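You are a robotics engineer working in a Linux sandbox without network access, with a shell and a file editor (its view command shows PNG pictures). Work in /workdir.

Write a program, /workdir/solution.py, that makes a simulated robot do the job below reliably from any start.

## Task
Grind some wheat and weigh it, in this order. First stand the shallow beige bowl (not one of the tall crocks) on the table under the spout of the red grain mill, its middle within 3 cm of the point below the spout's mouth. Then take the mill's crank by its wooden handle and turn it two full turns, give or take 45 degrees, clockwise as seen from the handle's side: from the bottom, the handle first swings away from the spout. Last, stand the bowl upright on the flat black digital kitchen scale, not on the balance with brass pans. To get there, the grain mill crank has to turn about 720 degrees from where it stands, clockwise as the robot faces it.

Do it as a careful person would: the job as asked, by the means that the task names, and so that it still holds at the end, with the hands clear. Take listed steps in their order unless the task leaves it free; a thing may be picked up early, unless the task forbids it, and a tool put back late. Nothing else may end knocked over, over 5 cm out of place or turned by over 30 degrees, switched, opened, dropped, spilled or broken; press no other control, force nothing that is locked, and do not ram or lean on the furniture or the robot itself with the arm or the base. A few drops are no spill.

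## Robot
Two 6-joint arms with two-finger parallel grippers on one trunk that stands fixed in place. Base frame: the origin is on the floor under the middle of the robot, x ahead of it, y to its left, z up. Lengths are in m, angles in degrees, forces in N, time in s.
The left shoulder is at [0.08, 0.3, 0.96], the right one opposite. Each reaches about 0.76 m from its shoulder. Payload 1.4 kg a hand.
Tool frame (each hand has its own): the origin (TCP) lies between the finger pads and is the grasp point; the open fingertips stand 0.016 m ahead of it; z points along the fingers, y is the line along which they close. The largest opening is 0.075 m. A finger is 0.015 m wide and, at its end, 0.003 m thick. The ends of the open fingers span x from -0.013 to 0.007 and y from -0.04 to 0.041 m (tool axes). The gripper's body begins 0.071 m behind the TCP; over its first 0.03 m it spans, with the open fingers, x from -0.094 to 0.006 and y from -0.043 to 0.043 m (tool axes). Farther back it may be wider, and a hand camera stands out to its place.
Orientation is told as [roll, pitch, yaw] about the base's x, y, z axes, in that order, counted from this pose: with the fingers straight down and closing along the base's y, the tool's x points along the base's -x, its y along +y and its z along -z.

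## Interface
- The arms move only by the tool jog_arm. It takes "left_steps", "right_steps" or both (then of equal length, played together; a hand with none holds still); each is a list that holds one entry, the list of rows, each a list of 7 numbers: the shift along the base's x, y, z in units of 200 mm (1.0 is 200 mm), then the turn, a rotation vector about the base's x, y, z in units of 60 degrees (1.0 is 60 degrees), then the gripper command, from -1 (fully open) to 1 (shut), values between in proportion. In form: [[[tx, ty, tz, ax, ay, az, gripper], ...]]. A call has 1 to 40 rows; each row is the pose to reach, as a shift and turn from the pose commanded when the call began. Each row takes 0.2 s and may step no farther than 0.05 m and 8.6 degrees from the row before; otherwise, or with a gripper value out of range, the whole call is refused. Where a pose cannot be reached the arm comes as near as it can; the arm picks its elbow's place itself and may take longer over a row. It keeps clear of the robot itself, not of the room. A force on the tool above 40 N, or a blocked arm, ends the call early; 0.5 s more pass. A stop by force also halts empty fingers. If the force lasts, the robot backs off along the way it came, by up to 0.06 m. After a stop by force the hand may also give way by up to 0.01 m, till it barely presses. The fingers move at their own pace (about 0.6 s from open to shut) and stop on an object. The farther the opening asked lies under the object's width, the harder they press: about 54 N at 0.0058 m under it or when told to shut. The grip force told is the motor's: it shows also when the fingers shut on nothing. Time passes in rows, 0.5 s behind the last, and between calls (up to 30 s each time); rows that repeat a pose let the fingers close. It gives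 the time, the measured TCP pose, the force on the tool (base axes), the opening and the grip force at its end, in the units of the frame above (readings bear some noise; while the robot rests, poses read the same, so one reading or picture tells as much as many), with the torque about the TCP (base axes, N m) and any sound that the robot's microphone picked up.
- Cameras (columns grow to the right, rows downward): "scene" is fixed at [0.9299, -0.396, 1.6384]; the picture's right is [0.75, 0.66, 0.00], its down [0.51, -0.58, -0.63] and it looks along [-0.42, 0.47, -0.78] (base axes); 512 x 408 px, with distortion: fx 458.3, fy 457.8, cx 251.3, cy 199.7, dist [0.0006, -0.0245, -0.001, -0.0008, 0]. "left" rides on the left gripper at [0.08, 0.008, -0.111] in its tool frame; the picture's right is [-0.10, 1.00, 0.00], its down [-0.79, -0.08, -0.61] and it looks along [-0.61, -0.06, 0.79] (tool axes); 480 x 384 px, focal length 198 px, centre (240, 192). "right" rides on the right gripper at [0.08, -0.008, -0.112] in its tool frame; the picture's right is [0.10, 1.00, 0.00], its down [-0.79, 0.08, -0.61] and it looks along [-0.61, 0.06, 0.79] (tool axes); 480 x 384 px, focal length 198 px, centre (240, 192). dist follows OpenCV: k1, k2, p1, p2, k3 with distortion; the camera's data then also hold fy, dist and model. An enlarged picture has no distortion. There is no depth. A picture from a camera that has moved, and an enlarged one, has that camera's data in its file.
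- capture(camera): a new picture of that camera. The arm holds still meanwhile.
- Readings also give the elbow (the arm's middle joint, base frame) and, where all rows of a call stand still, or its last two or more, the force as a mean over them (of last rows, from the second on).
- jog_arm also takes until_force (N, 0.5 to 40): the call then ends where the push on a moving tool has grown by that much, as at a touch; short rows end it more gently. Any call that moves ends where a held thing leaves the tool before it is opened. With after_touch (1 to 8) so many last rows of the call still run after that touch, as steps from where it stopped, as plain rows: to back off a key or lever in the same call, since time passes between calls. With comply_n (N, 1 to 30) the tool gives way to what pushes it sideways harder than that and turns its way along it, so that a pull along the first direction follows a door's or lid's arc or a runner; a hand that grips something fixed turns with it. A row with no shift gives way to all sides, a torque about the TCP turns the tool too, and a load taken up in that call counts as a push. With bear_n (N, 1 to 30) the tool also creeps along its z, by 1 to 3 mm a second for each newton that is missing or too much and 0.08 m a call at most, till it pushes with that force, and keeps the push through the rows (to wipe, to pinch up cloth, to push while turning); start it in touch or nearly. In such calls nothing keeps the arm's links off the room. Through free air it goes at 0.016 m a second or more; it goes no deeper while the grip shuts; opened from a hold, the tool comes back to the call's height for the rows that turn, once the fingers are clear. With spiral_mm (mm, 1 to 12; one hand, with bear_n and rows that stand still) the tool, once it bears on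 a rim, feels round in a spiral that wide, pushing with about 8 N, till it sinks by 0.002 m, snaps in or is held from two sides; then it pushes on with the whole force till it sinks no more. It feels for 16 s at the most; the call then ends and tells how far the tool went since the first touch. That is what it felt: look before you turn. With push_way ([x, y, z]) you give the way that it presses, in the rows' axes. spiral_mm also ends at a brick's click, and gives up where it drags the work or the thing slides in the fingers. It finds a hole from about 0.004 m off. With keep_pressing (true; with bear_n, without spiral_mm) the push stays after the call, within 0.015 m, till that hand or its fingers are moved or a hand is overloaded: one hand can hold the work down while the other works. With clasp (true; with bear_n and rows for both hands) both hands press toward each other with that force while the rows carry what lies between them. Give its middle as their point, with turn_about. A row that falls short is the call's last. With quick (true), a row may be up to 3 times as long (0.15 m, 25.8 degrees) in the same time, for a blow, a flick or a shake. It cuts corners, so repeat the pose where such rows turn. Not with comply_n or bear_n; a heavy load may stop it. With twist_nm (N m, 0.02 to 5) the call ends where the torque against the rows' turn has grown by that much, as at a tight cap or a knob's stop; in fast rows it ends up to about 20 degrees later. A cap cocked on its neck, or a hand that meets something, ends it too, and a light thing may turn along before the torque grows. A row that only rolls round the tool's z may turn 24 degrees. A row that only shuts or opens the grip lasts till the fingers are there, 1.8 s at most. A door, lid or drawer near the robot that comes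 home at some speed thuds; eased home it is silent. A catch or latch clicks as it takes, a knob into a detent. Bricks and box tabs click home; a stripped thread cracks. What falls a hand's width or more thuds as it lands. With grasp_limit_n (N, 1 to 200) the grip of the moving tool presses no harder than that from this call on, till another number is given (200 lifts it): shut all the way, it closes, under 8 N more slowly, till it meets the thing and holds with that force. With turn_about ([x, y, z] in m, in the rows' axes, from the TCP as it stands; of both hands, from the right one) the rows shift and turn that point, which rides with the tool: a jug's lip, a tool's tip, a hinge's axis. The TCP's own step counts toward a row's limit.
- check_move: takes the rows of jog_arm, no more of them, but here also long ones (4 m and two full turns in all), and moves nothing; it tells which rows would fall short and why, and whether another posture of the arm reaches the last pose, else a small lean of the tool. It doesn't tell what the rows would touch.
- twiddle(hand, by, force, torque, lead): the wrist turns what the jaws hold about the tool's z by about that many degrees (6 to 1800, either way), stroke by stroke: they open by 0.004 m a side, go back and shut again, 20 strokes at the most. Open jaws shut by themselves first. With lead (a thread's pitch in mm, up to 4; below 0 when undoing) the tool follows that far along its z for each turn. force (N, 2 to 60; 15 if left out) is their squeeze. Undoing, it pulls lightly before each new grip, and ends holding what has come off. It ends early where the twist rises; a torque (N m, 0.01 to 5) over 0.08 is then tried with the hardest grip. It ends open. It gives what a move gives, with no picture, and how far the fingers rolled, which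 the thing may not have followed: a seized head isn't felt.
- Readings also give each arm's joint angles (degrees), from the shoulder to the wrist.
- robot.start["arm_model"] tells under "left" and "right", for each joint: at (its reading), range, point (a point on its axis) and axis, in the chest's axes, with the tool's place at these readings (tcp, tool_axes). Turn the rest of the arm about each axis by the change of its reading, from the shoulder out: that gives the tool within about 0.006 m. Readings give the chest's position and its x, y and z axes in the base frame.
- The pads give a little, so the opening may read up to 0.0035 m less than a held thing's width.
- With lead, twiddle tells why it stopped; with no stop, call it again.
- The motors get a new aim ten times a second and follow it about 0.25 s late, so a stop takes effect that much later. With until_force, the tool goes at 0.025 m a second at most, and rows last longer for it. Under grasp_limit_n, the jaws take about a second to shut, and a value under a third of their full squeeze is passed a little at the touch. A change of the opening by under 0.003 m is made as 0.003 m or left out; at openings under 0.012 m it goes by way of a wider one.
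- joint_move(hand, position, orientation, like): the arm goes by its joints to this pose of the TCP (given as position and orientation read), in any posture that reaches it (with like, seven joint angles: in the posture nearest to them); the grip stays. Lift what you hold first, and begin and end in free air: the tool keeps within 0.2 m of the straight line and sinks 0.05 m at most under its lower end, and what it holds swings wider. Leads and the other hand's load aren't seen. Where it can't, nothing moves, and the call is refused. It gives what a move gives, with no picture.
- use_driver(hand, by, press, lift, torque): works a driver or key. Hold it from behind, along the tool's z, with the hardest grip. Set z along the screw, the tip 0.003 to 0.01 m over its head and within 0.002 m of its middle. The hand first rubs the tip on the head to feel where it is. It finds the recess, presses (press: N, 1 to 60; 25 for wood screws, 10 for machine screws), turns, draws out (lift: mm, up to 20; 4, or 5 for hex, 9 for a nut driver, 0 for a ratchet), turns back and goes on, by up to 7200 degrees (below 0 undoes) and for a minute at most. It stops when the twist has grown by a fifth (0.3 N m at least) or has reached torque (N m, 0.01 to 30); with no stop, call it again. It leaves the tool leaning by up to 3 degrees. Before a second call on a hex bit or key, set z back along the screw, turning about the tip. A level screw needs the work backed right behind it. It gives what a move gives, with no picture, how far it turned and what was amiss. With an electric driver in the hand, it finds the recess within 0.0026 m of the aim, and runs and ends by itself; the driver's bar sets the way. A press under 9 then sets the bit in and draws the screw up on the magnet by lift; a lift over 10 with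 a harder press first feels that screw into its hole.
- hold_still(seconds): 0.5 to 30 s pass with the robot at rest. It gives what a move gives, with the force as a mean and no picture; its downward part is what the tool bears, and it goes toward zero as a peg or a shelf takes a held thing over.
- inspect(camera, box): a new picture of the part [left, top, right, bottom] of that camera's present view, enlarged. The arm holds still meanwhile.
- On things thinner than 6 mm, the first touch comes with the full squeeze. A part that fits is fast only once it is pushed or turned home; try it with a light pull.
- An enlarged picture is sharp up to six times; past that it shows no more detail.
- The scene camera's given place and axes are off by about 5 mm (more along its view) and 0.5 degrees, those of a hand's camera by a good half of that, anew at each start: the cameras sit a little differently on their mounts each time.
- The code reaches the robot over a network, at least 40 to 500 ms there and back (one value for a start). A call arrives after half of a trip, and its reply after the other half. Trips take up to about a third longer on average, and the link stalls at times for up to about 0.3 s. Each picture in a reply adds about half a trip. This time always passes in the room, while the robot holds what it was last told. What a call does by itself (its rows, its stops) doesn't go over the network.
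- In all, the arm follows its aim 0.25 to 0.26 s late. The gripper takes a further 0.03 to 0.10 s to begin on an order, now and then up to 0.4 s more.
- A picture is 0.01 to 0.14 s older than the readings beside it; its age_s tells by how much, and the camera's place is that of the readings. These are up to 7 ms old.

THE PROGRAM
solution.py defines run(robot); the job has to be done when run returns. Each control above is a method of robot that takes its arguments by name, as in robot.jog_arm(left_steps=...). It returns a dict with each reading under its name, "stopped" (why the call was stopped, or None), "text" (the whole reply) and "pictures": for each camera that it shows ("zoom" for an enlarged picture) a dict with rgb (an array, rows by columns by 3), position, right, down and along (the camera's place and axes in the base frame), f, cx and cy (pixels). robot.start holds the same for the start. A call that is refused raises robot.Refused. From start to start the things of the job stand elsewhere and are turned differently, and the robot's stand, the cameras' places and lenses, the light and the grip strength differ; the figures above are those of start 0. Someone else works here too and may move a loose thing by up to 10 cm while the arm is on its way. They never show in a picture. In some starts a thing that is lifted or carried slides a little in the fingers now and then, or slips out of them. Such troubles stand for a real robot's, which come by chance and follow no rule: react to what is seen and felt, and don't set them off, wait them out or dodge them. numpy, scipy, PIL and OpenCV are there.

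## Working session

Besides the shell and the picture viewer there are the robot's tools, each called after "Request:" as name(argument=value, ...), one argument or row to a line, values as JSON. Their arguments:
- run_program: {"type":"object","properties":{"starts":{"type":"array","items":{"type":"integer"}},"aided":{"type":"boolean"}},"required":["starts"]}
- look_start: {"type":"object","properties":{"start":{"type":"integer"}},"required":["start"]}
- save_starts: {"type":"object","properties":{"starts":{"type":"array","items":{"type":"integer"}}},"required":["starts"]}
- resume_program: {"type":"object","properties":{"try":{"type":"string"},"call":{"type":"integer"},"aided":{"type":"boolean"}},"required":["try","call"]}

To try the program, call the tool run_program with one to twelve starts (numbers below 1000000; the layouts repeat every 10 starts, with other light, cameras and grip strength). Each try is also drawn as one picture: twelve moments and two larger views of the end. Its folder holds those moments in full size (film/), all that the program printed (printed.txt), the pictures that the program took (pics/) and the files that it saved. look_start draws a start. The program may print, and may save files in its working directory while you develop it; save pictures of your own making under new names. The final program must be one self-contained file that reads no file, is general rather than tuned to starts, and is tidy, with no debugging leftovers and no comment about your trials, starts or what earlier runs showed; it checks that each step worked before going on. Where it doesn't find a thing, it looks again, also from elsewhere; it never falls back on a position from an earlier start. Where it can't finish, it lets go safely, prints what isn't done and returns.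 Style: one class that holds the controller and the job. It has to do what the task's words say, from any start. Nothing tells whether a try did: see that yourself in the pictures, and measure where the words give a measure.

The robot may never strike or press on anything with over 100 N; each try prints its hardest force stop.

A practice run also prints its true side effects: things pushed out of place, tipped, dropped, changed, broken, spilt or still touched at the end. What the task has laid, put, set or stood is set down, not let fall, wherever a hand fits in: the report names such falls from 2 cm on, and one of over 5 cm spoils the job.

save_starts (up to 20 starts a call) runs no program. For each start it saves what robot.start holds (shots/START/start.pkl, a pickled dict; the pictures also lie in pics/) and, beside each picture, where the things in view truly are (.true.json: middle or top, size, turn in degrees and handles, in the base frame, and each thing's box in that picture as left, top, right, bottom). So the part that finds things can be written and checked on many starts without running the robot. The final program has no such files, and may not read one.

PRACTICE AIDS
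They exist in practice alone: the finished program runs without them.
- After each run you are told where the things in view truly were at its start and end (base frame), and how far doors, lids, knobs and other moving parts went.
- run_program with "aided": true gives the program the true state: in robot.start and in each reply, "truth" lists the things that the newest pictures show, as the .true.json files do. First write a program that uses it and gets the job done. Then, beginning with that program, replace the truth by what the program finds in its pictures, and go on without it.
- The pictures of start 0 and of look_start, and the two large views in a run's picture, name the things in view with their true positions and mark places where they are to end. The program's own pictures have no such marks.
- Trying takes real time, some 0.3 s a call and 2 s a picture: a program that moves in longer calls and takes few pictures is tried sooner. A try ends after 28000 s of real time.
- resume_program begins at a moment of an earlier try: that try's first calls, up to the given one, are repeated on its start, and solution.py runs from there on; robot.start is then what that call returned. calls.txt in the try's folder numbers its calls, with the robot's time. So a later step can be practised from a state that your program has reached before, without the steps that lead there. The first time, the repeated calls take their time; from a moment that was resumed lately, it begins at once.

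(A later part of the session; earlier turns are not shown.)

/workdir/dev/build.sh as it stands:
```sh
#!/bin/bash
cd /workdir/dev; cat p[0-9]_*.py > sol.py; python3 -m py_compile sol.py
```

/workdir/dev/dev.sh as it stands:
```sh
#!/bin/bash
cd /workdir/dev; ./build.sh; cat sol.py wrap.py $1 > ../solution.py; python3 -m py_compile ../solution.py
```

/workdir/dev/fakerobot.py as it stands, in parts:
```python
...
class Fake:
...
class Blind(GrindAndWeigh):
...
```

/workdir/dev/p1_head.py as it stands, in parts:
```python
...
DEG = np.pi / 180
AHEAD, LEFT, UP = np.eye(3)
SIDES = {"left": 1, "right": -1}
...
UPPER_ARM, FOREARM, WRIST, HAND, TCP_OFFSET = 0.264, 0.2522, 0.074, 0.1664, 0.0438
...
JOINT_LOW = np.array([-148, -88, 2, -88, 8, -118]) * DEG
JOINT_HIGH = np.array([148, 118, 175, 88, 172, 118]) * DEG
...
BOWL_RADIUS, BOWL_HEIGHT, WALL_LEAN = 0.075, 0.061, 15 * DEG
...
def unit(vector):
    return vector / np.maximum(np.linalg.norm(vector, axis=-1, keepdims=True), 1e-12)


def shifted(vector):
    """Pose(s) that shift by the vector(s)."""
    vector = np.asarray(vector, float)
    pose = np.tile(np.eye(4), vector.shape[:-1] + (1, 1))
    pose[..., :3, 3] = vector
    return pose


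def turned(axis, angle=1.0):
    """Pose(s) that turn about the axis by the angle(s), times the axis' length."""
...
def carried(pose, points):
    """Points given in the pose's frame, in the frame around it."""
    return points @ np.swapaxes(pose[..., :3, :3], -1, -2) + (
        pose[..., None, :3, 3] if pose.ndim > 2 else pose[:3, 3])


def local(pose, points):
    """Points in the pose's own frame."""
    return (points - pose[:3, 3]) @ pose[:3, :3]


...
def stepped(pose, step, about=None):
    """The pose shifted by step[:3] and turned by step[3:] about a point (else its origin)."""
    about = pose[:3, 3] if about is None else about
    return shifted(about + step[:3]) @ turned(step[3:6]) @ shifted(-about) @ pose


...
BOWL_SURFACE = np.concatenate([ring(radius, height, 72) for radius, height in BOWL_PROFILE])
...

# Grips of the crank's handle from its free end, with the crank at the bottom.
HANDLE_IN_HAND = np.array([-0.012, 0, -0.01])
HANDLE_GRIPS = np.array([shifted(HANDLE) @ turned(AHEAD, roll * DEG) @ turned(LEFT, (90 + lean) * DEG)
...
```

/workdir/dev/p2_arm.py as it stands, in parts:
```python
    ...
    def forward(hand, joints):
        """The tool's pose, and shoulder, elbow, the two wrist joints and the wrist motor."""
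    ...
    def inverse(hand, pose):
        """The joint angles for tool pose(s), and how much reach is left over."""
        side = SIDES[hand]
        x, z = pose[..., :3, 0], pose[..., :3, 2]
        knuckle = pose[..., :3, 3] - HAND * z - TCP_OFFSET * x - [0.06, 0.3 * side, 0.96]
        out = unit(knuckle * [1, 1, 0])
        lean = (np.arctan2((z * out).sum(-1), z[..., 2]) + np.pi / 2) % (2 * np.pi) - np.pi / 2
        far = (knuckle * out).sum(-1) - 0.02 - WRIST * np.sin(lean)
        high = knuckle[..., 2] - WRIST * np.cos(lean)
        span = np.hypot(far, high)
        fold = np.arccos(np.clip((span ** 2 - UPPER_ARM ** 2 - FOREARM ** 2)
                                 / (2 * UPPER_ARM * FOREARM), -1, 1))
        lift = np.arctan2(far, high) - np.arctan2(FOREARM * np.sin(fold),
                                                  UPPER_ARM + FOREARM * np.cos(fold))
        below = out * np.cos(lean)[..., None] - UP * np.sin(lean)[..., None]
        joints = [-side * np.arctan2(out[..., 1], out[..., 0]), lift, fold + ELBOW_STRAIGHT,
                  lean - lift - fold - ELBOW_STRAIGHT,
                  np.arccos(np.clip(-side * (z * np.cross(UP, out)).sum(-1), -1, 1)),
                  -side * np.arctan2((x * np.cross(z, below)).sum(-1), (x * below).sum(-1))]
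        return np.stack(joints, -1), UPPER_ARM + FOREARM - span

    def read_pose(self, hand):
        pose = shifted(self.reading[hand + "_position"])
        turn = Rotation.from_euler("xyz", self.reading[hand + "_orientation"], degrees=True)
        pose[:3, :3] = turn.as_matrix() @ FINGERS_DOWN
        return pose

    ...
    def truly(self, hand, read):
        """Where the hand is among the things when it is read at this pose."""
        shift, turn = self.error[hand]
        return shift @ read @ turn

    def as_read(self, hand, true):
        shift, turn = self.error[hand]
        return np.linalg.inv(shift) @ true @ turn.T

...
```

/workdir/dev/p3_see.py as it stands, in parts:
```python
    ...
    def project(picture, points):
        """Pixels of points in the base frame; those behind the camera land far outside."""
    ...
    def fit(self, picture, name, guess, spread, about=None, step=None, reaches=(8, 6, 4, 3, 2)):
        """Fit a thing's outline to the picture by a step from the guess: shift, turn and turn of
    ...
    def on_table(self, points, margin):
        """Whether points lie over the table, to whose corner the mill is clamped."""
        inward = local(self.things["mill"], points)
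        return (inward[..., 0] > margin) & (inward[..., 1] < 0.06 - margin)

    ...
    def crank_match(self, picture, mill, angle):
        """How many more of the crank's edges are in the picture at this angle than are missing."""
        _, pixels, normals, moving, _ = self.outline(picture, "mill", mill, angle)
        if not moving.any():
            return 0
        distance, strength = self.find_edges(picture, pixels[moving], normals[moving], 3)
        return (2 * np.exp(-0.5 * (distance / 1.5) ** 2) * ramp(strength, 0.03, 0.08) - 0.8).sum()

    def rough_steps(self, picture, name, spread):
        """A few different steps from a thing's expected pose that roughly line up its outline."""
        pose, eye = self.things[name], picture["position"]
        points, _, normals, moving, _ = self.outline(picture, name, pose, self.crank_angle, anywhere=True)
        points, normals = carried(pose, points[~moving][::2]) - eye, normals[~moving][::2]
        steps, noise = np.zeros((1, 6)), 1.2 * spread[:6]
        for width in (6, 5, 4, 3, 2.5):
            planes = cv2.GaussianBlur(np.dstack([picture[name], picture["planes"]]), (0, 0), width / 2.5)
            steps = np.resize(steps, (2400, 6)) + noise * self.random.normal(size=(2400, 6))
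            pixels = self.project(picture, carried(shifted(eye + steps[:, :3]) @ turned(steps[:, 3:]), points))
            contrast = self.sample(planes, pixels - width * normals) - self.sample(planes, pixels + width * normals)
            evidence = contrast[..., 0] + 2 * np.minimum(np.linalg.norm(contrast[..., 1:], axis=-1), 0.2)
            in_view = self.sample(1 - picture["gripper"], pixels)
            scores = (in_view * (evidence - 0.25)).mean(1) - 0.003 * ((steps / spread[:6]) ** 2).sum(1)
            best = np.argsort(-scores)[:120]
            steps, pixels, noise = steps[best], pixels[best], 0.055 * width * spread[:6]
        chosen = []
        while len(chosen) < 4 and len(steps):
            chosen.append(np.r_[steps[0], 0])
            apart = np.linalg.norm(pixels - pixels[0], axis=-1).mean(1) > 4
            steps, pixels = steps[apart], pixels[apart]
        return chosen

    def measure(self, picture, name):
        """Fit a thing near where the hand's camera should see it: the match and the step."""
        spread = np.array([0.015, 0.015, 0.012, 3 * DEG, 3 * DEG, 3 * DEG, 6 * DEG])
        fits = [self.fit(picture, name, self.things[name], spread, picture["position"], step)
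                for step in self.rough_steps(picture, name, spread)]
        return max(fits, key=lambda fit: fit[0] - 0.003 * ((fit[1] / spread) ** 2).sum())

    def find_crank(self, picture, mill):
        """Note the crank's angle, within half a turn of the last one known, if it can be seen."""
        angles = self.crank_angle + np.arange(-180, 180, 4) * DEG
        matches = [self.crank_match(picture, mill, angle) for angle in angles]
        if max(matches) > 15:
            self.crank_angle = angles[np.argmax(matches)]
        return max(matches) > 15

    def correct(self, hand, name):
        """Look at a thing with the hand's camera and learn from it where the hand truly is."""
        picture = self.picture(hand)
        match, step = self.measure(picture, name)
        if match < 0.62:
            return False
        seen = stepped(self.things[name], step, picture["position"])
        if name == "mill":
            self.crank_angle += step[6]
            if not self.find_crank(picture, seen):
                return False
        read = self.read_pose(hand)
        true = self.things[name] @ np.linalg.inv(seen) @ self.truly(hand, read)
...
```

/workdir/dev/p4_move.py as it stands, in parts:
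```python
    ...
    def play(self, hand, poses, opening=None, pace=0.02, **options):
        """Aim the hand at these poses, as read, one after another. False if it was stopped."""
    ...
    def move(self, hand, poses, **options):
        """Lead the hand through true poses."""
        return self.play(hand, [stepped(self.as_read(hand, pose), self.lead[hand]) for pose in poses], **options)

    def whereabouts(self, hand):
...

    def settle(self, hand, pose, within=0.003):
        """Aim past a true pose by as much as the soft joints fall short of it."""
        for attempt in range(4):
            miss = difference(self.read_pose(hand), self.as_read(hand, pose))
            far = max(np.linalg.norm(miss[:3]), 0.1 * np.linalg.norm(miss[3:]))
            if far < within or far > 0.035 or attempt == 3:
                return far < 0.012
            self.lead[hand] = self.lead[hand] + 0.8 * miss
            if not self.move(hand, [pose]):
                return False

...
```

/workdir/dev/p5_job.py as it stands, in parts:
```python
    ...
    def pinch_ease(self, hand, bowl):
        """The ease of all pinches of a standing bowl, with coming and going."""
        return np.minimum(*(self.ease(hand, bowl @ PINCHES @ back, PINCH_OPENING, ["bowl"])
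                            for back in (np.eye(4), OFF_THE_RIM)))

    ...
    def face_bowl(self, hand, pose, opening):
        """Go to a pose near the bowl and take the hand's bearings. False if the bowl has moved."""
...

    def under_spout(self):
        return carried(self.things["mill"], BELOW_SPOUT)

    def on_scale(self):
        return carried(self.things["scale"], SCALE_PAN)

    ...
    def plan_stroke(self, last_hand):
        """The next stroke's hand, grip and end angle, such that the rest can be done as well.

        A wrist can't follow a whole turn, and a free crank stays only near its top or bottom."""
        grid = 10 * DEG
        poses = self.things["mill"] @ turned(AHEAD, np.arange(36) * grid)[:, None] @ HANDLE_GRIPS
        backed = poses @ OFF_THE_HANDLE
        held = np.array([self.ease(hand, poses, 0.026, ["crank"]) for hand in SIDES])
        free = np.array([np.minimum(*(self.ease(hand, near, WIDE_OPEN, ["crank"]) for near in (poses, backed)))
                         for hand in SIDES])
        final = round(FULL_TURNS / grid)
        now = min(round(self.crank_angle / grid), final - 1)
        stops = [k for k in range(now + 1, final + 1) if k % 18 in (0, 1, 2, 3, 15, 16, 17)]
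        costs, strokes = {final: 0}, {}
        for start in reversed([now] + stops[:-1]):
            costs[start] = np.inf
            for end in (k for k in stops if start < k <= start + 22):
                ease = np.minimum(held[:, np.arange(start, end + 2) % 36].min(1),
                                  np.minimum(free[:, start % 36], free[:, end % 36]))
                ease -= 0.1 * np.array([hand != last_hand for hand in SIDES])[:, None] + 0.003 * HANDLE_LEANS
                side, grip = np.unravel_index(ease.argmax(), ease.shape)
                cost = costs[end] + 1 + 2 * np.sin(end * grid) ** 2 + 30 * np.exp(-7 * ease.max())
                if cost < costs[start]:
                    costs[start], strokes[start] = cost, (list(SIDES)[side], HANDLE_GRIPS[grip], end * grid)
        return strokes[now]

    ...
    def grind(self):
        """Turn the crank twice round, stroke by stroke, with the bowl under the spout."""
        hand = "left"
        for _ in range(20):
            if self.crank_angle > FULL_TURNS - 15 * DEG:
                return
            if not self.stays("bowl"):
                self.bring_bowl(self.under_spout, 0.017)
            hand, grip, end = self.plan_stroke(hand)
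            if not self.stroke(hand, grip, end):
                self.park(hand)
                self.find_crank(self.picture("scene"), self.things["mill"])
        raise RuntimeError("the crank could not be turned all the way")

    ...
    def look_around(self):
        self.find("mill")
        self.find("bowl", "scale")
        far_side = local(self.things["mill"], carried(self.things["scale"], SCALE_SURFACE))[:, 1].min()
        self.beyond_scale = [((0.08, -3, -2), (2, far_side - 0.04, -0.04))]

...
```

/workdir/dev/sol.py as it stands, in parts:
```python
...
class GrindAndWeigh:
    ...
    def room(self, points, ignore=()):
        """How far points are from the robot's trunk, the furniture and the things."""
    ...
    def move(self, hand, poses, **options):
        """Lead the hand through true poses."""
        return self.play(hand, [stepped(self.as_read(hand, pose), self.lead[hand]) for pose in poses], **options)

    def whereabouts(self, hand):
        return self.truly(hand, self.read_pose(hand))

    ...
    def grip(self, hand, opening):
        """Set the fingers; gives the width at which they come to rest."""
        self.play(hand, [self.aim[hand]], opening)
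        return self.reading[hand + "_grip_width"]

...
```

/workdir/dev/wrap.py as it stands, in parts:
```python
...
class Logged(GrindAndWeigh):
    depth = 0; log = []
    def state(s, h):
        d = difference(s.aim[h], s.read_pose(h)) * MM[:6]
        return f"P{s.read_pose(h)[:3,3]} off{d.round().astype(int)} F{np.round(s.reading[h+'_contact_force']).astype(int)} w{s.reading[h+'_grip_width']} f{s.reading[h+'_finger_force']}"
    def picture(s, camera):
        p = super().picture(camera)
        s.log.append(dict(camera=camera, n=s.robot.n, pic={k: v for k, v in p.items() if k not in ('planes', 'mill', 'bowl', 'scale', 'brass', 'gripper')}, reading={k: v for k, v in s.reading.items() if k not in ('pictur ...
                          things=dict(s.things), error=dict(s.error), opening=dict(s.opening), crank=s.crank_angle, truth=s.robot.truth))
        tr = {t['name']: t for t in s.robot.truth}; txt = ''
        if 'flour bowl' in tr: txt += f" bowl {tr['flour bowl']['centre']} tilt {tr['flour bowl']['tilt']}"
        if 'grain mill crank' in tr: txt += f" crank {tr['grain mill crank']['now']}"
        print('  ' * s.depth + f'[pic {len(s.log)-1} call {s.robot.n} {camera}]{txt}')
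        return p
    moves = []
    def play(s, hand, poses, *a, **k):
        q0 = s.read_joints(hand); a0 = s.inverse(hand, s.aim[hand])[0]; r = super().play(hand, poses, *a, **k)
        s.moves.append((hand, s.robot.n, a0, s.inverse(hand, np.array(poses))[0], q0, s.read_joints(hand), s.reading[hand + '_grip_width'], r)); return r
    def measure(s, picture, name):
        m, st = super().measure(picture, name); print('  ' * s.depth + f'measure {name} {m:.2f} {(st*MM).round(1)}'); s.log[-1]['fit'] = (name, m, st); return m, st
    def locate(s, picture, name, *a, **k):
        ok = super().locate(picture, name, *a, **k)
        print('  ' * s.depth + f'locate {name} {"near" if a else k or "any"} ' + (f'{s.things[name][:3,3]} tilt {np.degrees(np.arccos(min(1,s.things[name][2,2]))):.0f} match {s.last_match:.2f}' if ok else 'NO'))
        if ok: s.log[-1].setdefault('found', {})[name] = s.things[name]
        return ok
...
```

View /workdir/runs/008_start3/film.png

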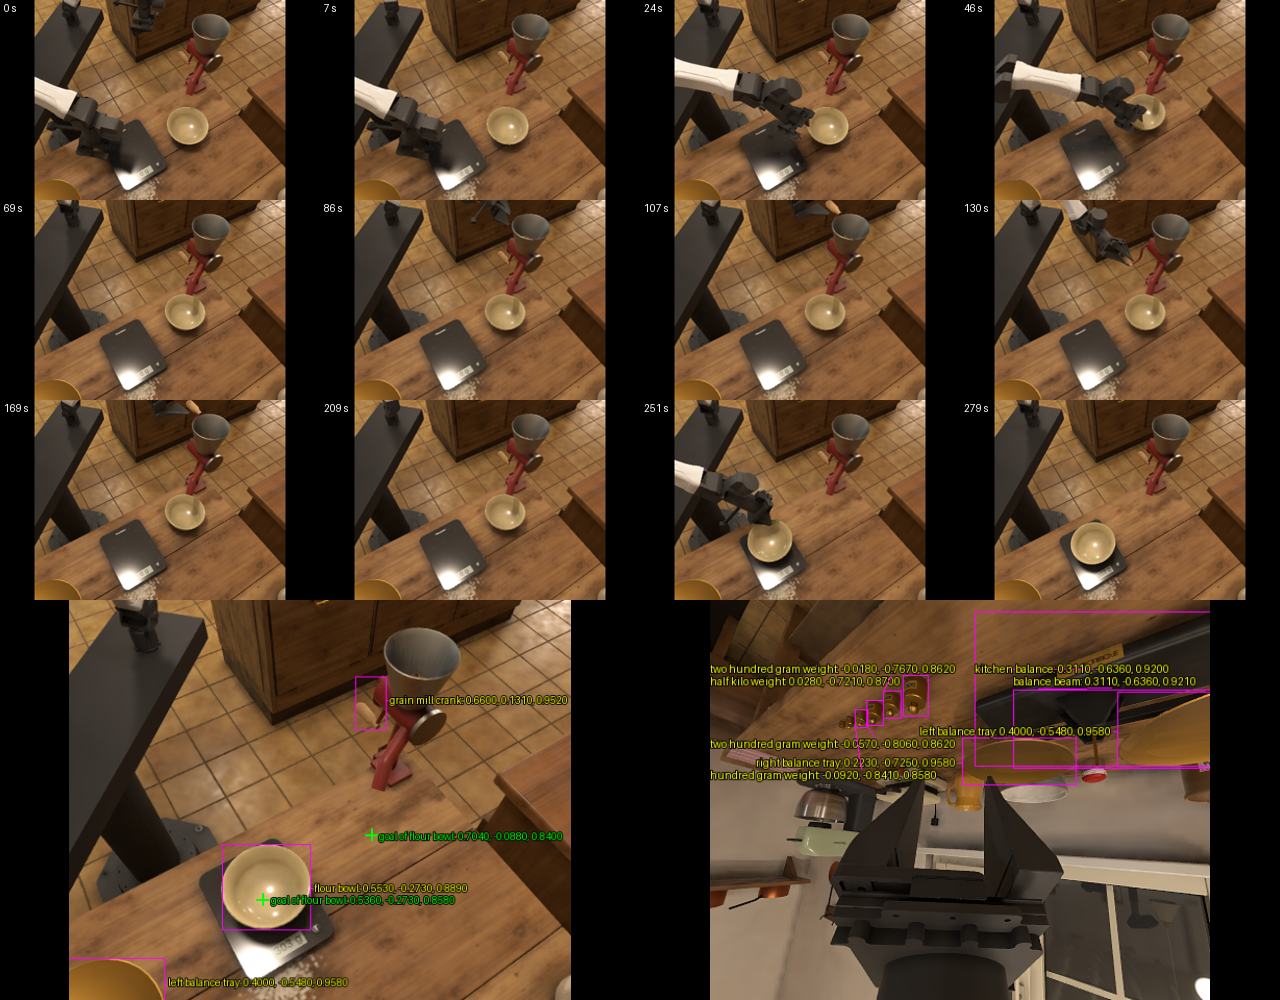

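```bash
cd /workdir/dev; export OMP_NUM_THREADS=1; python3 - <<'E'
s=open('p1_head.py').read()
s=s.replace('''
# Grips of the crank's handle''','''
# A bowl too far off for those is taken by its near rim with the hand stretched out flatter.
# It then tips by so much as the fingers shut, and rights itself as they open.
TIPPINGS = np.arange(0, 61, 2.5) * DEG
STRETCHES = (turned(UP, np.arange(0, 360, 5) * DEG) @ shifted([BOWL_RADIUS - 0.002, 0, BOWL_HEIGHT - 0.002])
             @ np.array([[[turned(LEFT, WALL_LEAN + tipping) @ shifted([0.008 * np.tan(tipping), 0, -0.008])
                           @ turned(unit(AHEAD + LEFT), np.pi) @ turned(UP, flip)]
                          for tipping in TIPPINGS] for flip in (0, np.pi)]))
STRETCH_OPENING = 0.05

# Grips of the crank's handle''')
open('p1_head.py','w').write(s)

s=open('p2_arm.py').read()
s=s.replace('''/ (2 * UPPER_ARM * FOREARM), -1, 1))''','''/ (2 * UPPER_ARM * FOREARM), -1, np.cos(4 * DEG)))''')
open('p2_arm.py','w').write(s)

s=open('p4_move.py').read()
s=s.replace('''        """Lead the hand through true poses."""
        return self.play(hand, [stepped(self.as_read(hand, pose), self.lead[hand]) for pose in poses], **options)
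''','''        """Lead the hand through true poses, or as near to them as it reaches."""
        aims = np.array([stepped(self.as_read(hand, pose), self.lead[hand]) for pose in poses])
        joints = np.clip(self.inverse(hand, aims)[0], JOINT_LOW, JOINT_HIGH)
        return self.play(hand, self.forward(hand, joints)[0], **options)
''')
s=s.replace('def settle(self, hand, pose, within=0.003):','def settle(self, hand, pose, within=0.004):')
open('p4_move.py','w').write(s)

s=open('p3_see.py').read()
a=s.index('    def find_crank');
s=s[:a]+'''    def find_crank(self, picture, mill):
        """The crank's angle in the picture, likely near the last one known, and how well it shows."""
        turns = np.arange(-60, 61, 3) * DEG
        matches = [self.crank_match(picture, mill, self.crank_angle + turn) - 12 * turn ** 2 for turn in turns]
        return self.crank_angle + turns[np.argmax(matches)], max(matches)

    def correct(self, hand, name):
        """Look at a thing with the hand's camera and learn from it where the hand truly is."""
        picture = self.picture(hand)
        match, step = self.measure(picture, name)
        if match < 0.7:
            return False
        self.crank_angle += step[6]
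        read = self.read_pose(hand)
        seen = stepped(self.things[name], step, picture["position"])
        true = self.things[name] @ np.linalg.inv(seen) @ self.truly(hand, read)
        shift = shifted(true[:3, 3] - read[:3, 3])
        self.error[hand] = shift, np.linalg.inv(shift @ read) @ true
        return True
'''
s=s.replace('''        spread = np.array([0.015, 0.015, 0.012, 3 * DEG, 3 * DEG, 3 * DEG, 6 * DEG])
        fits = [self.fit(picture, name, self.things[name], spread, picture["position"], step)
                for step in self.rough_steps(picture, name, spread)]
        return max(fits, key=lambda fit: fit[0] - 0.003 * ((fit[1] / spread) ** 2).sum())
''','''        pose, eye = self.things[name], picture["position"]
        spread = np.array([0.015, 0.015, 0.012, 3 * DEG, 3 * DEG, 3 * DEG, 30 * DEG])
        fits = []
        for step in self.rough_steps(picture, name, spread):
            fits.append(self.fit(picture, name, pose, spread, eye, step))
            step = fits[-1][1].copy()
            if name == "mill":
                step[6] = self.find_crank(picture, stepped(pose, step, eye))[0] - self.crank_angle
            fits.append(self.fit(picture, name, pose, spread, eye, step))
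        return max(fits, key=lambda fit: fit[0] - 0.003 * ((fit[1] / spread) ** 2).sum())
''')
s=s.replace('while len(chosen) < 4 and','while len(chosen) < 3 and')
open('p3_see.py','w').write(s)

s=open('p5_job.py').read()
s=s.replace('''    def under_spout(self):''','''    def plan_stretch(self, hand, bowls, flips=(0, 1)):
        """For each pose of the bowl the pinch that reaches it with least tipping, all with the same
        finger inside: their eases and poses, and which finger that is."""
        options = []
        for flip in flips:
            poses = bowls[:, None, None] @ STRETCHES[flip]
            ease = self.ease(hand, poses @ shifted(-0.008 * UP), STRETCH_OPENING, ["bowl"])
            outward = unit((bowls[:, :3, 3] - [0.06, 0.3 * SIDES[hand], 0]) * [1, 1, 0])
            facing = np.einsum("btpk,bk->btp", unit(poses[..., :3, 2] * [1, 1, 0]), outward)
            merit = (np.minimum(ease, 0.7) + facing - 0.6 * TIPPINGS[:, None]).reshape(len(bowls), -1)
            best = np.arange(len(bowls)), merit.argmax(1)
            options.append((ease.reshape(merit.shape)[best], poses.reshape(len(bowls), -1, 4, 4)[best], flip))
        return max(options, key=lambda option: option[0].min() + option[0].mean())

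    def under_spout(self):''')
s=s.replace('''        stops = [k for k in range(now + 1, final + 1) if k % 18 in (0, 1, 2, 3, 15, 16, 17)]
''','''        stops = list(range(now + 1, final + 1))
''')
s=s.replace("cost = costs[end] + 1 + 2 * np.sin(end * grid) ** 2 + 30","cost = costs[end] + 1 + 30")
s=s.replace('''such that the rest can be done as well.

        A wrist can't follow a whole turn, and a free crank stays only near its top or bottom."""''','''such that the rest can be done as well.

        The handle is fast on the crank, and a wrist can't follow it for a whole turn."""''')
s=s.replace('''                self.find_crank(self.picture("scene"), self.things["mill"])
''','''                angle, match = self.find_crank(self.picture("scene"), self.things["mill"])
                if match > 15:
                    self.crank_angle = angle
''')
open('p5_job.py','w').write(s)
E
./build.sh
cat > t15.py <<'E'
from fakerobot import *
from plan import layout
np.set_printoptions(suppress=True,linewidth=200,precision=3)
for i in eval(sys.argv[1]):
    f=Fake(i);j=f.job=Blind(f);j.say=[];j.look_around()
    print(i,'bowl in mill frame',local(j.things['mill'],j.things['bowl'][:3,3]),'scale',local(j.things['mill'],j.things['scale'][:3,3]))
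    for hand in SIDES:
        e=[j.pinch_ease(hand,b).max() for b in (j.things['bowl'],shifted(j.under_spout()),shifted(j.on_scale()))];print('  ',hand,np.round(e,2))
    if i in (2,4,9):
        t=time.time();bowls=shifted(np.linspace(j.things['bowl'][:3,3],j.under_spout(),8))
        for flip in (0,1):
            e,P,fl=j.plan_stretch('right',bowls,(flip,));q,sl=j.inverse('right',P)
            print('   flip',fl,e.round(2),np.degrees(np.arccos(-P[:,2,2])).round(),sl.round(3),(q[0]/DEG).round(),(q[-1]/DEG).round(),round(time.time()-t,1))
E
python3 t15.py 'range(10)'; (python3 t13.py 009_start5 2 > /tmp/a.txt &  python3 t13.py 008_start3 3 > /tmp/b.txt; wait); cat /tmp/a.txt /tmp/b.txt
```

```text
0 bowl in mill frame [ 0.176 -0.194 -0.2  ] scale [ 0.137 -0.428 -0.2  ]
   left [0.93 0.99 0.63]
   right [-1. -1.  1.]
1 bowl in mill frame [ 0.159 -0.208 -0.2  ] scale [ 0.125 -0.429 -0.2  ]
   left [0.99 0.99 1.  ]
   right [-1. -1.  1.]
2 bowl in mill frame [ 0.405 -0.185 -0.2  ] scale [ 0.26  -0.424 -0.2  ]
   left [-1.    0.99 -1.  ]
   right [0.11 1.   1.  ]
   flip 0 [0.74 0.73 0.76 0.74 0.69 0.75 0.73 0.84] [42. 35. 27. 20. 47. 42. 25. 15.] [0.015 0.016 0.017 0.019 0.149 0.161 0.12  0.094] [ 20.  64.  41.  32.  90. -90.] [ 38.  33.  84.  48.  92. -82.] 0.2
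   flip 1 [0.69 0.78 0.71 0.73 0.68 0.74 0.9  0.87] [42. 35. 27. 27. 20. 15. 15. 15.] [0.013 0.017 0.02  0.024 0.017 0.035 0.07  0.097] [13. 65. 40. 33. 89. 88.] [26. 32. 85. 48. 89. 86.] 0.4
3 bowl in mill frame [ 0.207 -0.159 -0.2  ] scale [ 0.176 -0.372 -0.2  ]
   left [-1.    0.38  0.76]
   right [0.96 0.97 1.  ]
4 bowl in mill frame [ 0.393 -0.087 -0.2  ] scale [ 0.179 -0.365 -0.2  ]
   left [-1. -1. -1.]
   right [-1.    0.99  1.  ]
   flip 0 [0.19 0.53 0.66 0.75 0.72 0.74 0.75 0.76] [75. 62. 55. 47. 42. 35. 27. 22.] [-0.002  0.007  0.012  0.019  0.025  0.023  0.017  0.018] [  0.  90.  18.  -2.  81. -93.] [ 15.  57.  44.  56.  88. -94.] 0.1
   flip 1 [0.19 0.54 0.65 0.69 0.82 0.73 0.75 0.76] [75. 62. 55. 47. 40. 35. 27. 22.] [-0.002  0.007  0.012  0.013  0.017  0.016  0.017  0.018] [-0. 90. 18. -2. 99. 93.] [10. 57. 44. 56. 92. 94.] 0.2
5 bowl in mill frame [ 0.39  -0.132 -0.2  ] scale [ 0.252 -0.434 -0.2  ]
   left [-1.   -0.64 -1.  ]
   right [0.93 1.   1.  ]
6 bowl in mill frame [ 0.35  -0.234 -0.2  ] scale [ 0.22  -0.426 -0.2  ]
   left [-1.   -0.92 -1.  ]
   right [0.89 0.99 1.  ]
7 bowl in mill frame [ 0.337 -0.19  -0.2  ] scale [ 0.143 -0.43  -0.2  ]
   left [-1.   -0.87 -0.99]
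   right [0.93 0.99 1.  ]
8 bowl in mill frame [ 0.208 -0.166 -0.2  ] scale [ 0.108 -0.43  -0.2  ]
   left [0.41 0.99 1.  ]
   right [-1. -1.  1.]
9 bowl in mill frame [ 0.315 -0.174 -0.2  ] scale [ 0.119 -0.436 -0.2  ]
   left [-1.   -1.    0.45]
   right [-0.1   0.93  1.  ]
   flip 0 [0.7  0.73 0.72 0.76 0.72 0.76 0.75 0.74] [47. 45. 42. 40. 37. 37. 35. 32.] [0.013 0.014 0.014 0.015 0.015 0.016 0.016 0.016] [  3.  67.  39.  26.  85. -94.] [ 16.  60.  43.  45.  85. -98.] 0.1
   flip 1 [0.71 0.76 0.73 0.74 0.71 0.81 0.74 0.73] [47. 45. 42. 40. 37. 37. 35. 32.] [0.013 0.015 0.014 0.015 0.015 0.017 0.016 0.016] [ 1. 67. 40. 27. 98. 98.] [13. 61. 42. 45. 94. 96.] 0.2
009_start5 2 mill was 0.55 now 0.77 [ -3. -18.   7.  -1.  -5.  -3.   2.] 1.8s 0.77/ 1 0.77/ 0
009_start5 4 mill was 0.64 now 0.76 [ -3. -17.   7.  -1.  -5.  -3.   2.] 3.5s 0.77/ 2 0.74/11
009_start5 5 mill was 0.71 now 0.72 [-44.  10.  13.   1.  -0.   4.   2.] 3.3s 0.72/ 6 0.78/ 5
009_start5 7 mill was 0.62 now 0.79 [-37.  12.  18.   2.   4.   3.  -1.] 3.2s 0.79/ 0 0.77/ 0
009_start5 8 mill was 0.64 now 0.76 [-36.  -8.   3.  -1.  -1.   9.   1.] 3.1s 0.77/ 1 0.76/ 0
009_start5 10 mill was 0.71 now 0.94 [-7.  1.  7.  0.  2.  2.  2.] 4.4s 0.93/ 0 0.93/ 0
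009_start5 12 mill was 0.75 now 0.82 [  3.  16. -30.  -4.  -8.  -5.   1.] 4.4s 0.83/ 0 0.83/ 0
009_start5 13 mill was 0.85 now 0.85 [10. -4. -1. -3. -2.  3.  1.] 4.1s 0.86/ 0 0.85/ 0
009_start5 15 mill was 0.82 now 0.82 [ -7.  10. -11.   0.  -1.  -5.   0.] 4.6s 0.82/ 1 0.81/ 1
009_start5 16 mill was 0.85 now 0.84 [ 3.  0.  2. -0.  0.  1.  0.] 4.4s 0.84/ 0 0.84/ 0
009_start5 18 mill was 0.84 now 0.84 [-0.  1. -2. -0. -0. -1.  1.] 4.6s 0.84/ 0 0.84/ 0
009_start5 19 mill was 0.85 now 0.84 [ 2. -3.  2. -1. -0.  1.  0.] 4.4s 0.85/ 0 0.83/ 0
009_start5 21 mill was 0.86 now 0.85 [-2.  4. -3.  0.  0. -1.  0.] 3.6s 0.84/ 0 0.85/ 0
009_start5 22 mill was 0.88 now 0.88 [  4. -11.   6.  -4.  -1.   3.   0.] 4.0s 0.88/ 0 0.88/ 0
009_start5 24 mill was 0.90 now 0.90 [ -4.  13. -11.  -1.  -2.  -5.   0.] 4.5s 0.90/ 0 0.90/ 0
009_start5 25 mill was 0.92 now 0.93 [ 5. -1.  3.  0.  0.  1.  1.] 3.0s 0.93/ 0 0.93/ 0
009_start5 27 mill was 0.92 now 0.91 [-1.  1. -1.  0.  0. -0.  2.] 1.8s 0.92/ 1 0.91/ 0
009_start5 28 mill was 0.90 now 0.90 [-1. -6. -2. -1. -1.  1.  1.] 2.1s 0.89/ 0 0.89/ 0
009_start5 30 mill was 0.84 now 0.84 [-3.  2. -3. -0. -0. -1.  1.] 3.2s 0.83/ 0 0.84/ 1
009_start5 31 mill was 0.88 now 0.82 [  6. -12.  -3.  -3.  -3.   3.  -0.] 1.9s 0.73/ 9 0.81/ 2
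009_start5 33 mill was 0.74 now 0.85 [ 1.  5. -5. -0. -1. -2.  0.] 1.9s 0.85/ 0 0.85/ 0
009_start5 35 mill was 0.76 now 0.84 [ 8.  1. -1. -0. -0. -1. -0.] 2.0s 0.85/ 0 0.85/ 0
009_start5 36 mill was 0.83 now 0.83 [12. -5.  5. -1. -0.  1. -0.] 1.1s 0.83/ 0 0.82/ 2
008_start3 4 bowl was 0.91 now 0.91 [11. -3. -3.  2. -3. -1.  0.] 0.5s 0.90/ 0 0.91/ 0 0.92/ 0
008_start3 7 mill was 0.80 now 0.80 [16. -1.  6. -2.  2. -0.  1.] 1.9s 0.80/ 0 0.81/ 0 0.81/ 0
008_start3 8 mill was 0.82 now 0.80 [ 3. -4. -9.  1.  0. -2.  1.] 3.5s 0.80/ 0 0.80/ 0 0.80/ 0
008_start3 10 mill was 0.77 now 0.79 [ 0. 11. 15.  0.  1. -2.  1.] 3.1s 0.78/ 0 0.77/ 0 0.79/ 0
008_start3 11 mill was 0.73 now 0.75 [  6.   0. -11.   0.   0.  -2.  -1.] 2.0s 0.75/ 0 0.75/ 0 0.75/ 0
008_start3 13 mill was 0.78 now 0.80 [-1.  9. 11. -0. -0. -2.  1.] 1.5s 0.80/ 0 0.80/ 0 0.80/ 0
008_start3 14 mill was 0.77 now 0.76 [  2.  -1. -11.   1.   0.  -2.   1.] 1.9s 0.79/ 4 0.78/ 4 0.78/ 4
008_start3 16 mill was 0.80 now 0.81 [ 2.  5. 10. -1. -1. -2.  1.] 1.9s 0.81/ 0 0.81/ 0 0.81/ 0
008_start3 17 mill was 0.75 now 0.76 [  5.  -4. -12.  -0.  -0.  -2.  -1.] 1.9s 0.76/ 0 0.76/ 0 0.76/ 0
008_start3 20 bowl was 0.92 now 0.92 [-1. -1.  2. -1. -2.  0.  0.] 0.4s 0.92/ 0 0.92/ 0 0.93/ 0
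```

```bash
cd /workdir/dev; export OMP_NUM_THREADS=1; python3 - <<'E'
s=open('p1_head.py').read()
a=s.index('TIPPINGS = ');b=s.index('STRETCH_OPENING')
s=s[:a]+'''STRETCHES = np.array([[turned(UP, askew * DEG) @ shifted([BOWL_RADIUS - 0.002, 0, BOWL_HEIGHT - 0.002])
                       @ turned(LEFT, WALL_LEAN + tipping) @ shifted([0.008 * np.tan(tipping), 0, -0.008])
                       @ turned(unit(AHEAD + LEFT), np.pi) @ turned(UP, flip)
                       for tipping in np.arange(0, 59, 2) * DEG] for flip, askew in ((0, 8), (np.pi, -8))])
'''+s[b:]
open('p1_head.py','w').write(s)
s=open('p5_job.py').read()
a=s.index('    def plan_stretch');b=s.index('    def under_spout')
s=s[:a]+'''    def plan_stretch(self, hand, flip, places):
        """The pinches of the near rim that reach a bowl at these places with least tipping, and their ease."""
        inward = [0.06, 0.3 * SIDES[hand], 0] - places
        poses = (shifted(places) @ turned(UP, np.arctan2(inward[:, 1], inward[:, 0])))[:, None] @ STRETCHES[flip]
        slack = self.inverse(hand, self.as_read(hand, poses))[1]
        poses = poses[np.arange(len(places)), np.minimum(slack, 0.015).argmax(1)]
        return poses, self.ease(hand, poses @ shifted(-0.015 * UP), STRETCH_OPENING, ["bowl"])

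'''+s[b:]
open('p5_job.py','w').write(s)
s=open('t15.py').read()
s=s.replace("bowls=shifted(np.linspace(j.things['bowl'][:3,3],j.under_spout(),8))","bowls=np.linspace(j.things['bowl'][:3,3],j.under_spout(),8)").replace("e,P,fl=j.plan_stretch('right',bowls,(flip,))","fl=flip;P,e=j.plan_stretch('right',flip,bowls)")
open('t15.py','w').write(s)
E
./build.sh; python3 t15.py '(2,4,9)' | grep flip
```

```text
   flip 0 [ 0.98  0.98  0.78  0.24 -0.25 -0.38  0.25  0.85] [43. 35. 27. 21. 15. 15. 15. 15.] [0.019 0.02  0.017 0.021 0.024 0.051 0.077 0.101] [ 19.  62.  45.  30.  86. -95.] [ 35.  31.  87.  47.  89. -94.] 0.0
   flip 1 [ 0.98  0.98  0.67  0.09 -0.45 -0.15  0.63  0.79] [43. 35. 27. 21. 15. 15. 15. 15.] [0.019 0.02  0.017 0.021 0.024 0.051 0.077 0.101] [15. 62. 45. 30. 94. 95.] [28. 31. 87. 47. 91. 94.] 0.0
   flip 0 [0.37 0.6  0.8  0.58 0.1  0.4  0.9  0.87] [73. 67. 55. 47. 41. 33. 29. 23.] [-0.004  0.015  0.015  0.017  0.021  0.015  0.023  0.021] [  1.  89.  18.   1.  83. -92.] [ 15.  56.  46.  55.  88. -95.] 0.0
   flip 1 [0.37 0.6  0.21 0.54 1.   0.78 1.   0.87] [73. 67. 55. 47. 41. 33. 29. 23.] [-0.004  0.015  0.015  0.017  0.021  0.015  0.023  0.021] [-1. 89. 18.  1. 97. 92.] [10. 56. 46. 55. 92. 95.] 0.0
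   flip 0 [0.89 0.92 0.98 1.   1.   1.   0.97 0.87] [49. 47. 43. 41. 39. 37. 35. 33.] [0.018 0.021 0.017 0.019 0.02  0.02  0.019 0.017] [  3.  65.  44.  22.  85. -94.] [ 17.  60.  44.  43.  87. -95.] 0.0
   flip 1 [0.89 0.92 0.98 1.   1.   1.   0.97 0.87] [49. 47. 43. 41. 39. 37. 35. 33.] [0.018 0.021 0.017 0.019 0.02  0.02  0.019 0.017] [ 0. 65. 44. 22. 95. 94.] [12. 60. 44. 43. 93. 95.] 0.0
```

```bash
cd /workdir/dev; export OMP_NUM_THREADS=1; python3 - <<'E'
s=open('p5_job.py').read()
s=s.replace('''    def under_spout(self):''','''    def plan_draw(self):
        """The hand, finger and places along which a far bowl can be drawn nearest to a shoulder."""
        start = self.things["bowl"][:3, 3]
        hand = "left" if start[1] > 0 else "right"
        shoulder = np.array([0.06, 0.3 * SIDES[hand], start[2]])
        options = []
        for way in carried(turned(UP, np.arange(-40, 41, 10) * DEG), unit(shoulder - start)[None]):
            places = start + np.arange(0, 0.2, 0.01)[:, None] * way
            distance = np.linalg.norm(places - shoulder, axis=1)
            gap = self.room(places[:, None] + BOWL_SURFACE[::6], ["bowl", "table"]).min(1)
            free = (gap > min(0.025, gap[0] - 0.003)) & self.on_table(places, 0.08) & (distance > 0.62)
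            for flip in (0, 1):
                ease = self.plan_stretch(hand, flip, places)[1]
                count = np.append(free & (ease > min(0.5, max(ease[0], 0) - 0.05)), False).argmin()
                if count > 2:
                    options.append((0.03 * ease[:count].mean() - distance[count - 1], flip, places[:count]))
        if not options:
            raise RuntimeError("the bowl is out of reach")
        return hand, *max(options, key=lambda option: option[0])[1:]

    def under_spout(self):''')
open('p5_job.py','w').write(s)
s=open('wrap.py').read()
s=s.replace('''    moves = []
''','''    def peek(s, label, hand, r=0.14):
        p = s.robot.start['pictures']['scene']; c = s.whereabouts(hand)[:3, 3]; u = s.project(p, c); d = r * p['f'] / np.linalg.norm(c - p['position'])
        u = np.clip(u, d, np.array(p['rgb'].shape[1::-1]) - d - 1)
        rep = s.robot.r.inspect(camera='scene', box=[int(u[0] - d), int(u[1] - d * .8), int(u[0] + d), int(u[1] + d * .8)]); s.robot.n += 1
        tr = {t['name']: t for t in rep.get('truth', [])}.get('flour bowl', {})
        print('PEEK', label, tr.get('centre'), 'tilt', tr.get('tilt'), s.state(hand), 'call', s.robot.n)
    moves = []
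''')
open('wrap.py','w').write(s)
E
cat > x2.py <<'E'
def MAIN(j):
    j.look_around()
    hand, flip, places = j.plan_draw(); print(hand, flip, places[0], places[-1])
    poses, _ = j.plan_stretch(hand, flip, places); back = shifted(-0.07 * UP)
    if not j.face_bowl(hand, poses[0] @ back, STRETCH_OPENING): return
    poses, e = j.plan_stretch(hand, flip, places); print(e, np.degrees(np.arccos(-poses[:, 2, 2])).round(), j.inverse(hand, j.as_read(hand, poses))[1])
    j.move(hand, [poses[0] @ shifted(-0.04 * UP)], pace=0.01); j.settle(hand, poses[0] @ shifted(-0.04 * UP)); j.correct(hand, 'bowl')
    j.move(hand, poses[:1], pace=0.008); j.settle(hand, poses[0]); j.correct(hand, 'bowl'); j.peek('at', hand)
    print('in bowl frame', (np.linalg.inv(poses[0]) @ j.whereabouts(hand))[:3, 3])
    for w in (0.035, 0.025, 0.015, 0):
        j.grip(hand, w); j.peek(w, hand)
    j.picture(hand)
    j.move(hand, poses[1:6], pace=0.008); j.peek('mid', hand)
    j.move(hand, poses[6:], pace=0.008); j.peek('end', hand)
    for w in (0.012, 0.02, 0.03, 0.05):
        j.grip(hand, w); j.peek(w, hand)
    j.move(hand, [j.whereabouts(hand) @ back], pace=0.01); j.peek('off', hand)
E
./dev.sh x2.py; cat > t16.py <<'E'
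from fakerobot import *
for i in (2,4,9):
    f=Fake(i);j=f.job=Blind(f);j.say=[];j.look_around();h,fl,pl=j.plan_draw();print(h,fl,pl[0],pl[-1],j.plan_stretch(h,fl,pl)[1].round(2))
E
python3 t16.py
```

```text
right 0 [ 0.77258618 -0.08535879  0.84      ] [ 0.66844091 -0.16316472  0.84      ] [0.98 1.   1.   0.84 0.86 0.87 0.88 0.88 0.88 0.87 0.86 0.85 0.84 0.83]
right 0 [ 0.90332109 -0.30095858  0.84      ] [ 0.71624524 -0.26775276  0.84      ] [0.37 0.37 0.37 0.6  0.67 0.73 0.8  0.86 0.89 0.95 0.98 1.   1.   0.86
 0.89 0.92 0.9  0.79 0.73 0.64]
right 0 [ 0.82626448 -0.27591161  0.84      ] [ 0.6764421  -0.19557946  0.84      ] [0.89 0.92 0.95 0.87 0.88 0.88 0.87 0.86 0.83 0.8  0.77 0.73 0.68 0.63
 0.94 0.88 0.83 0.77]
```

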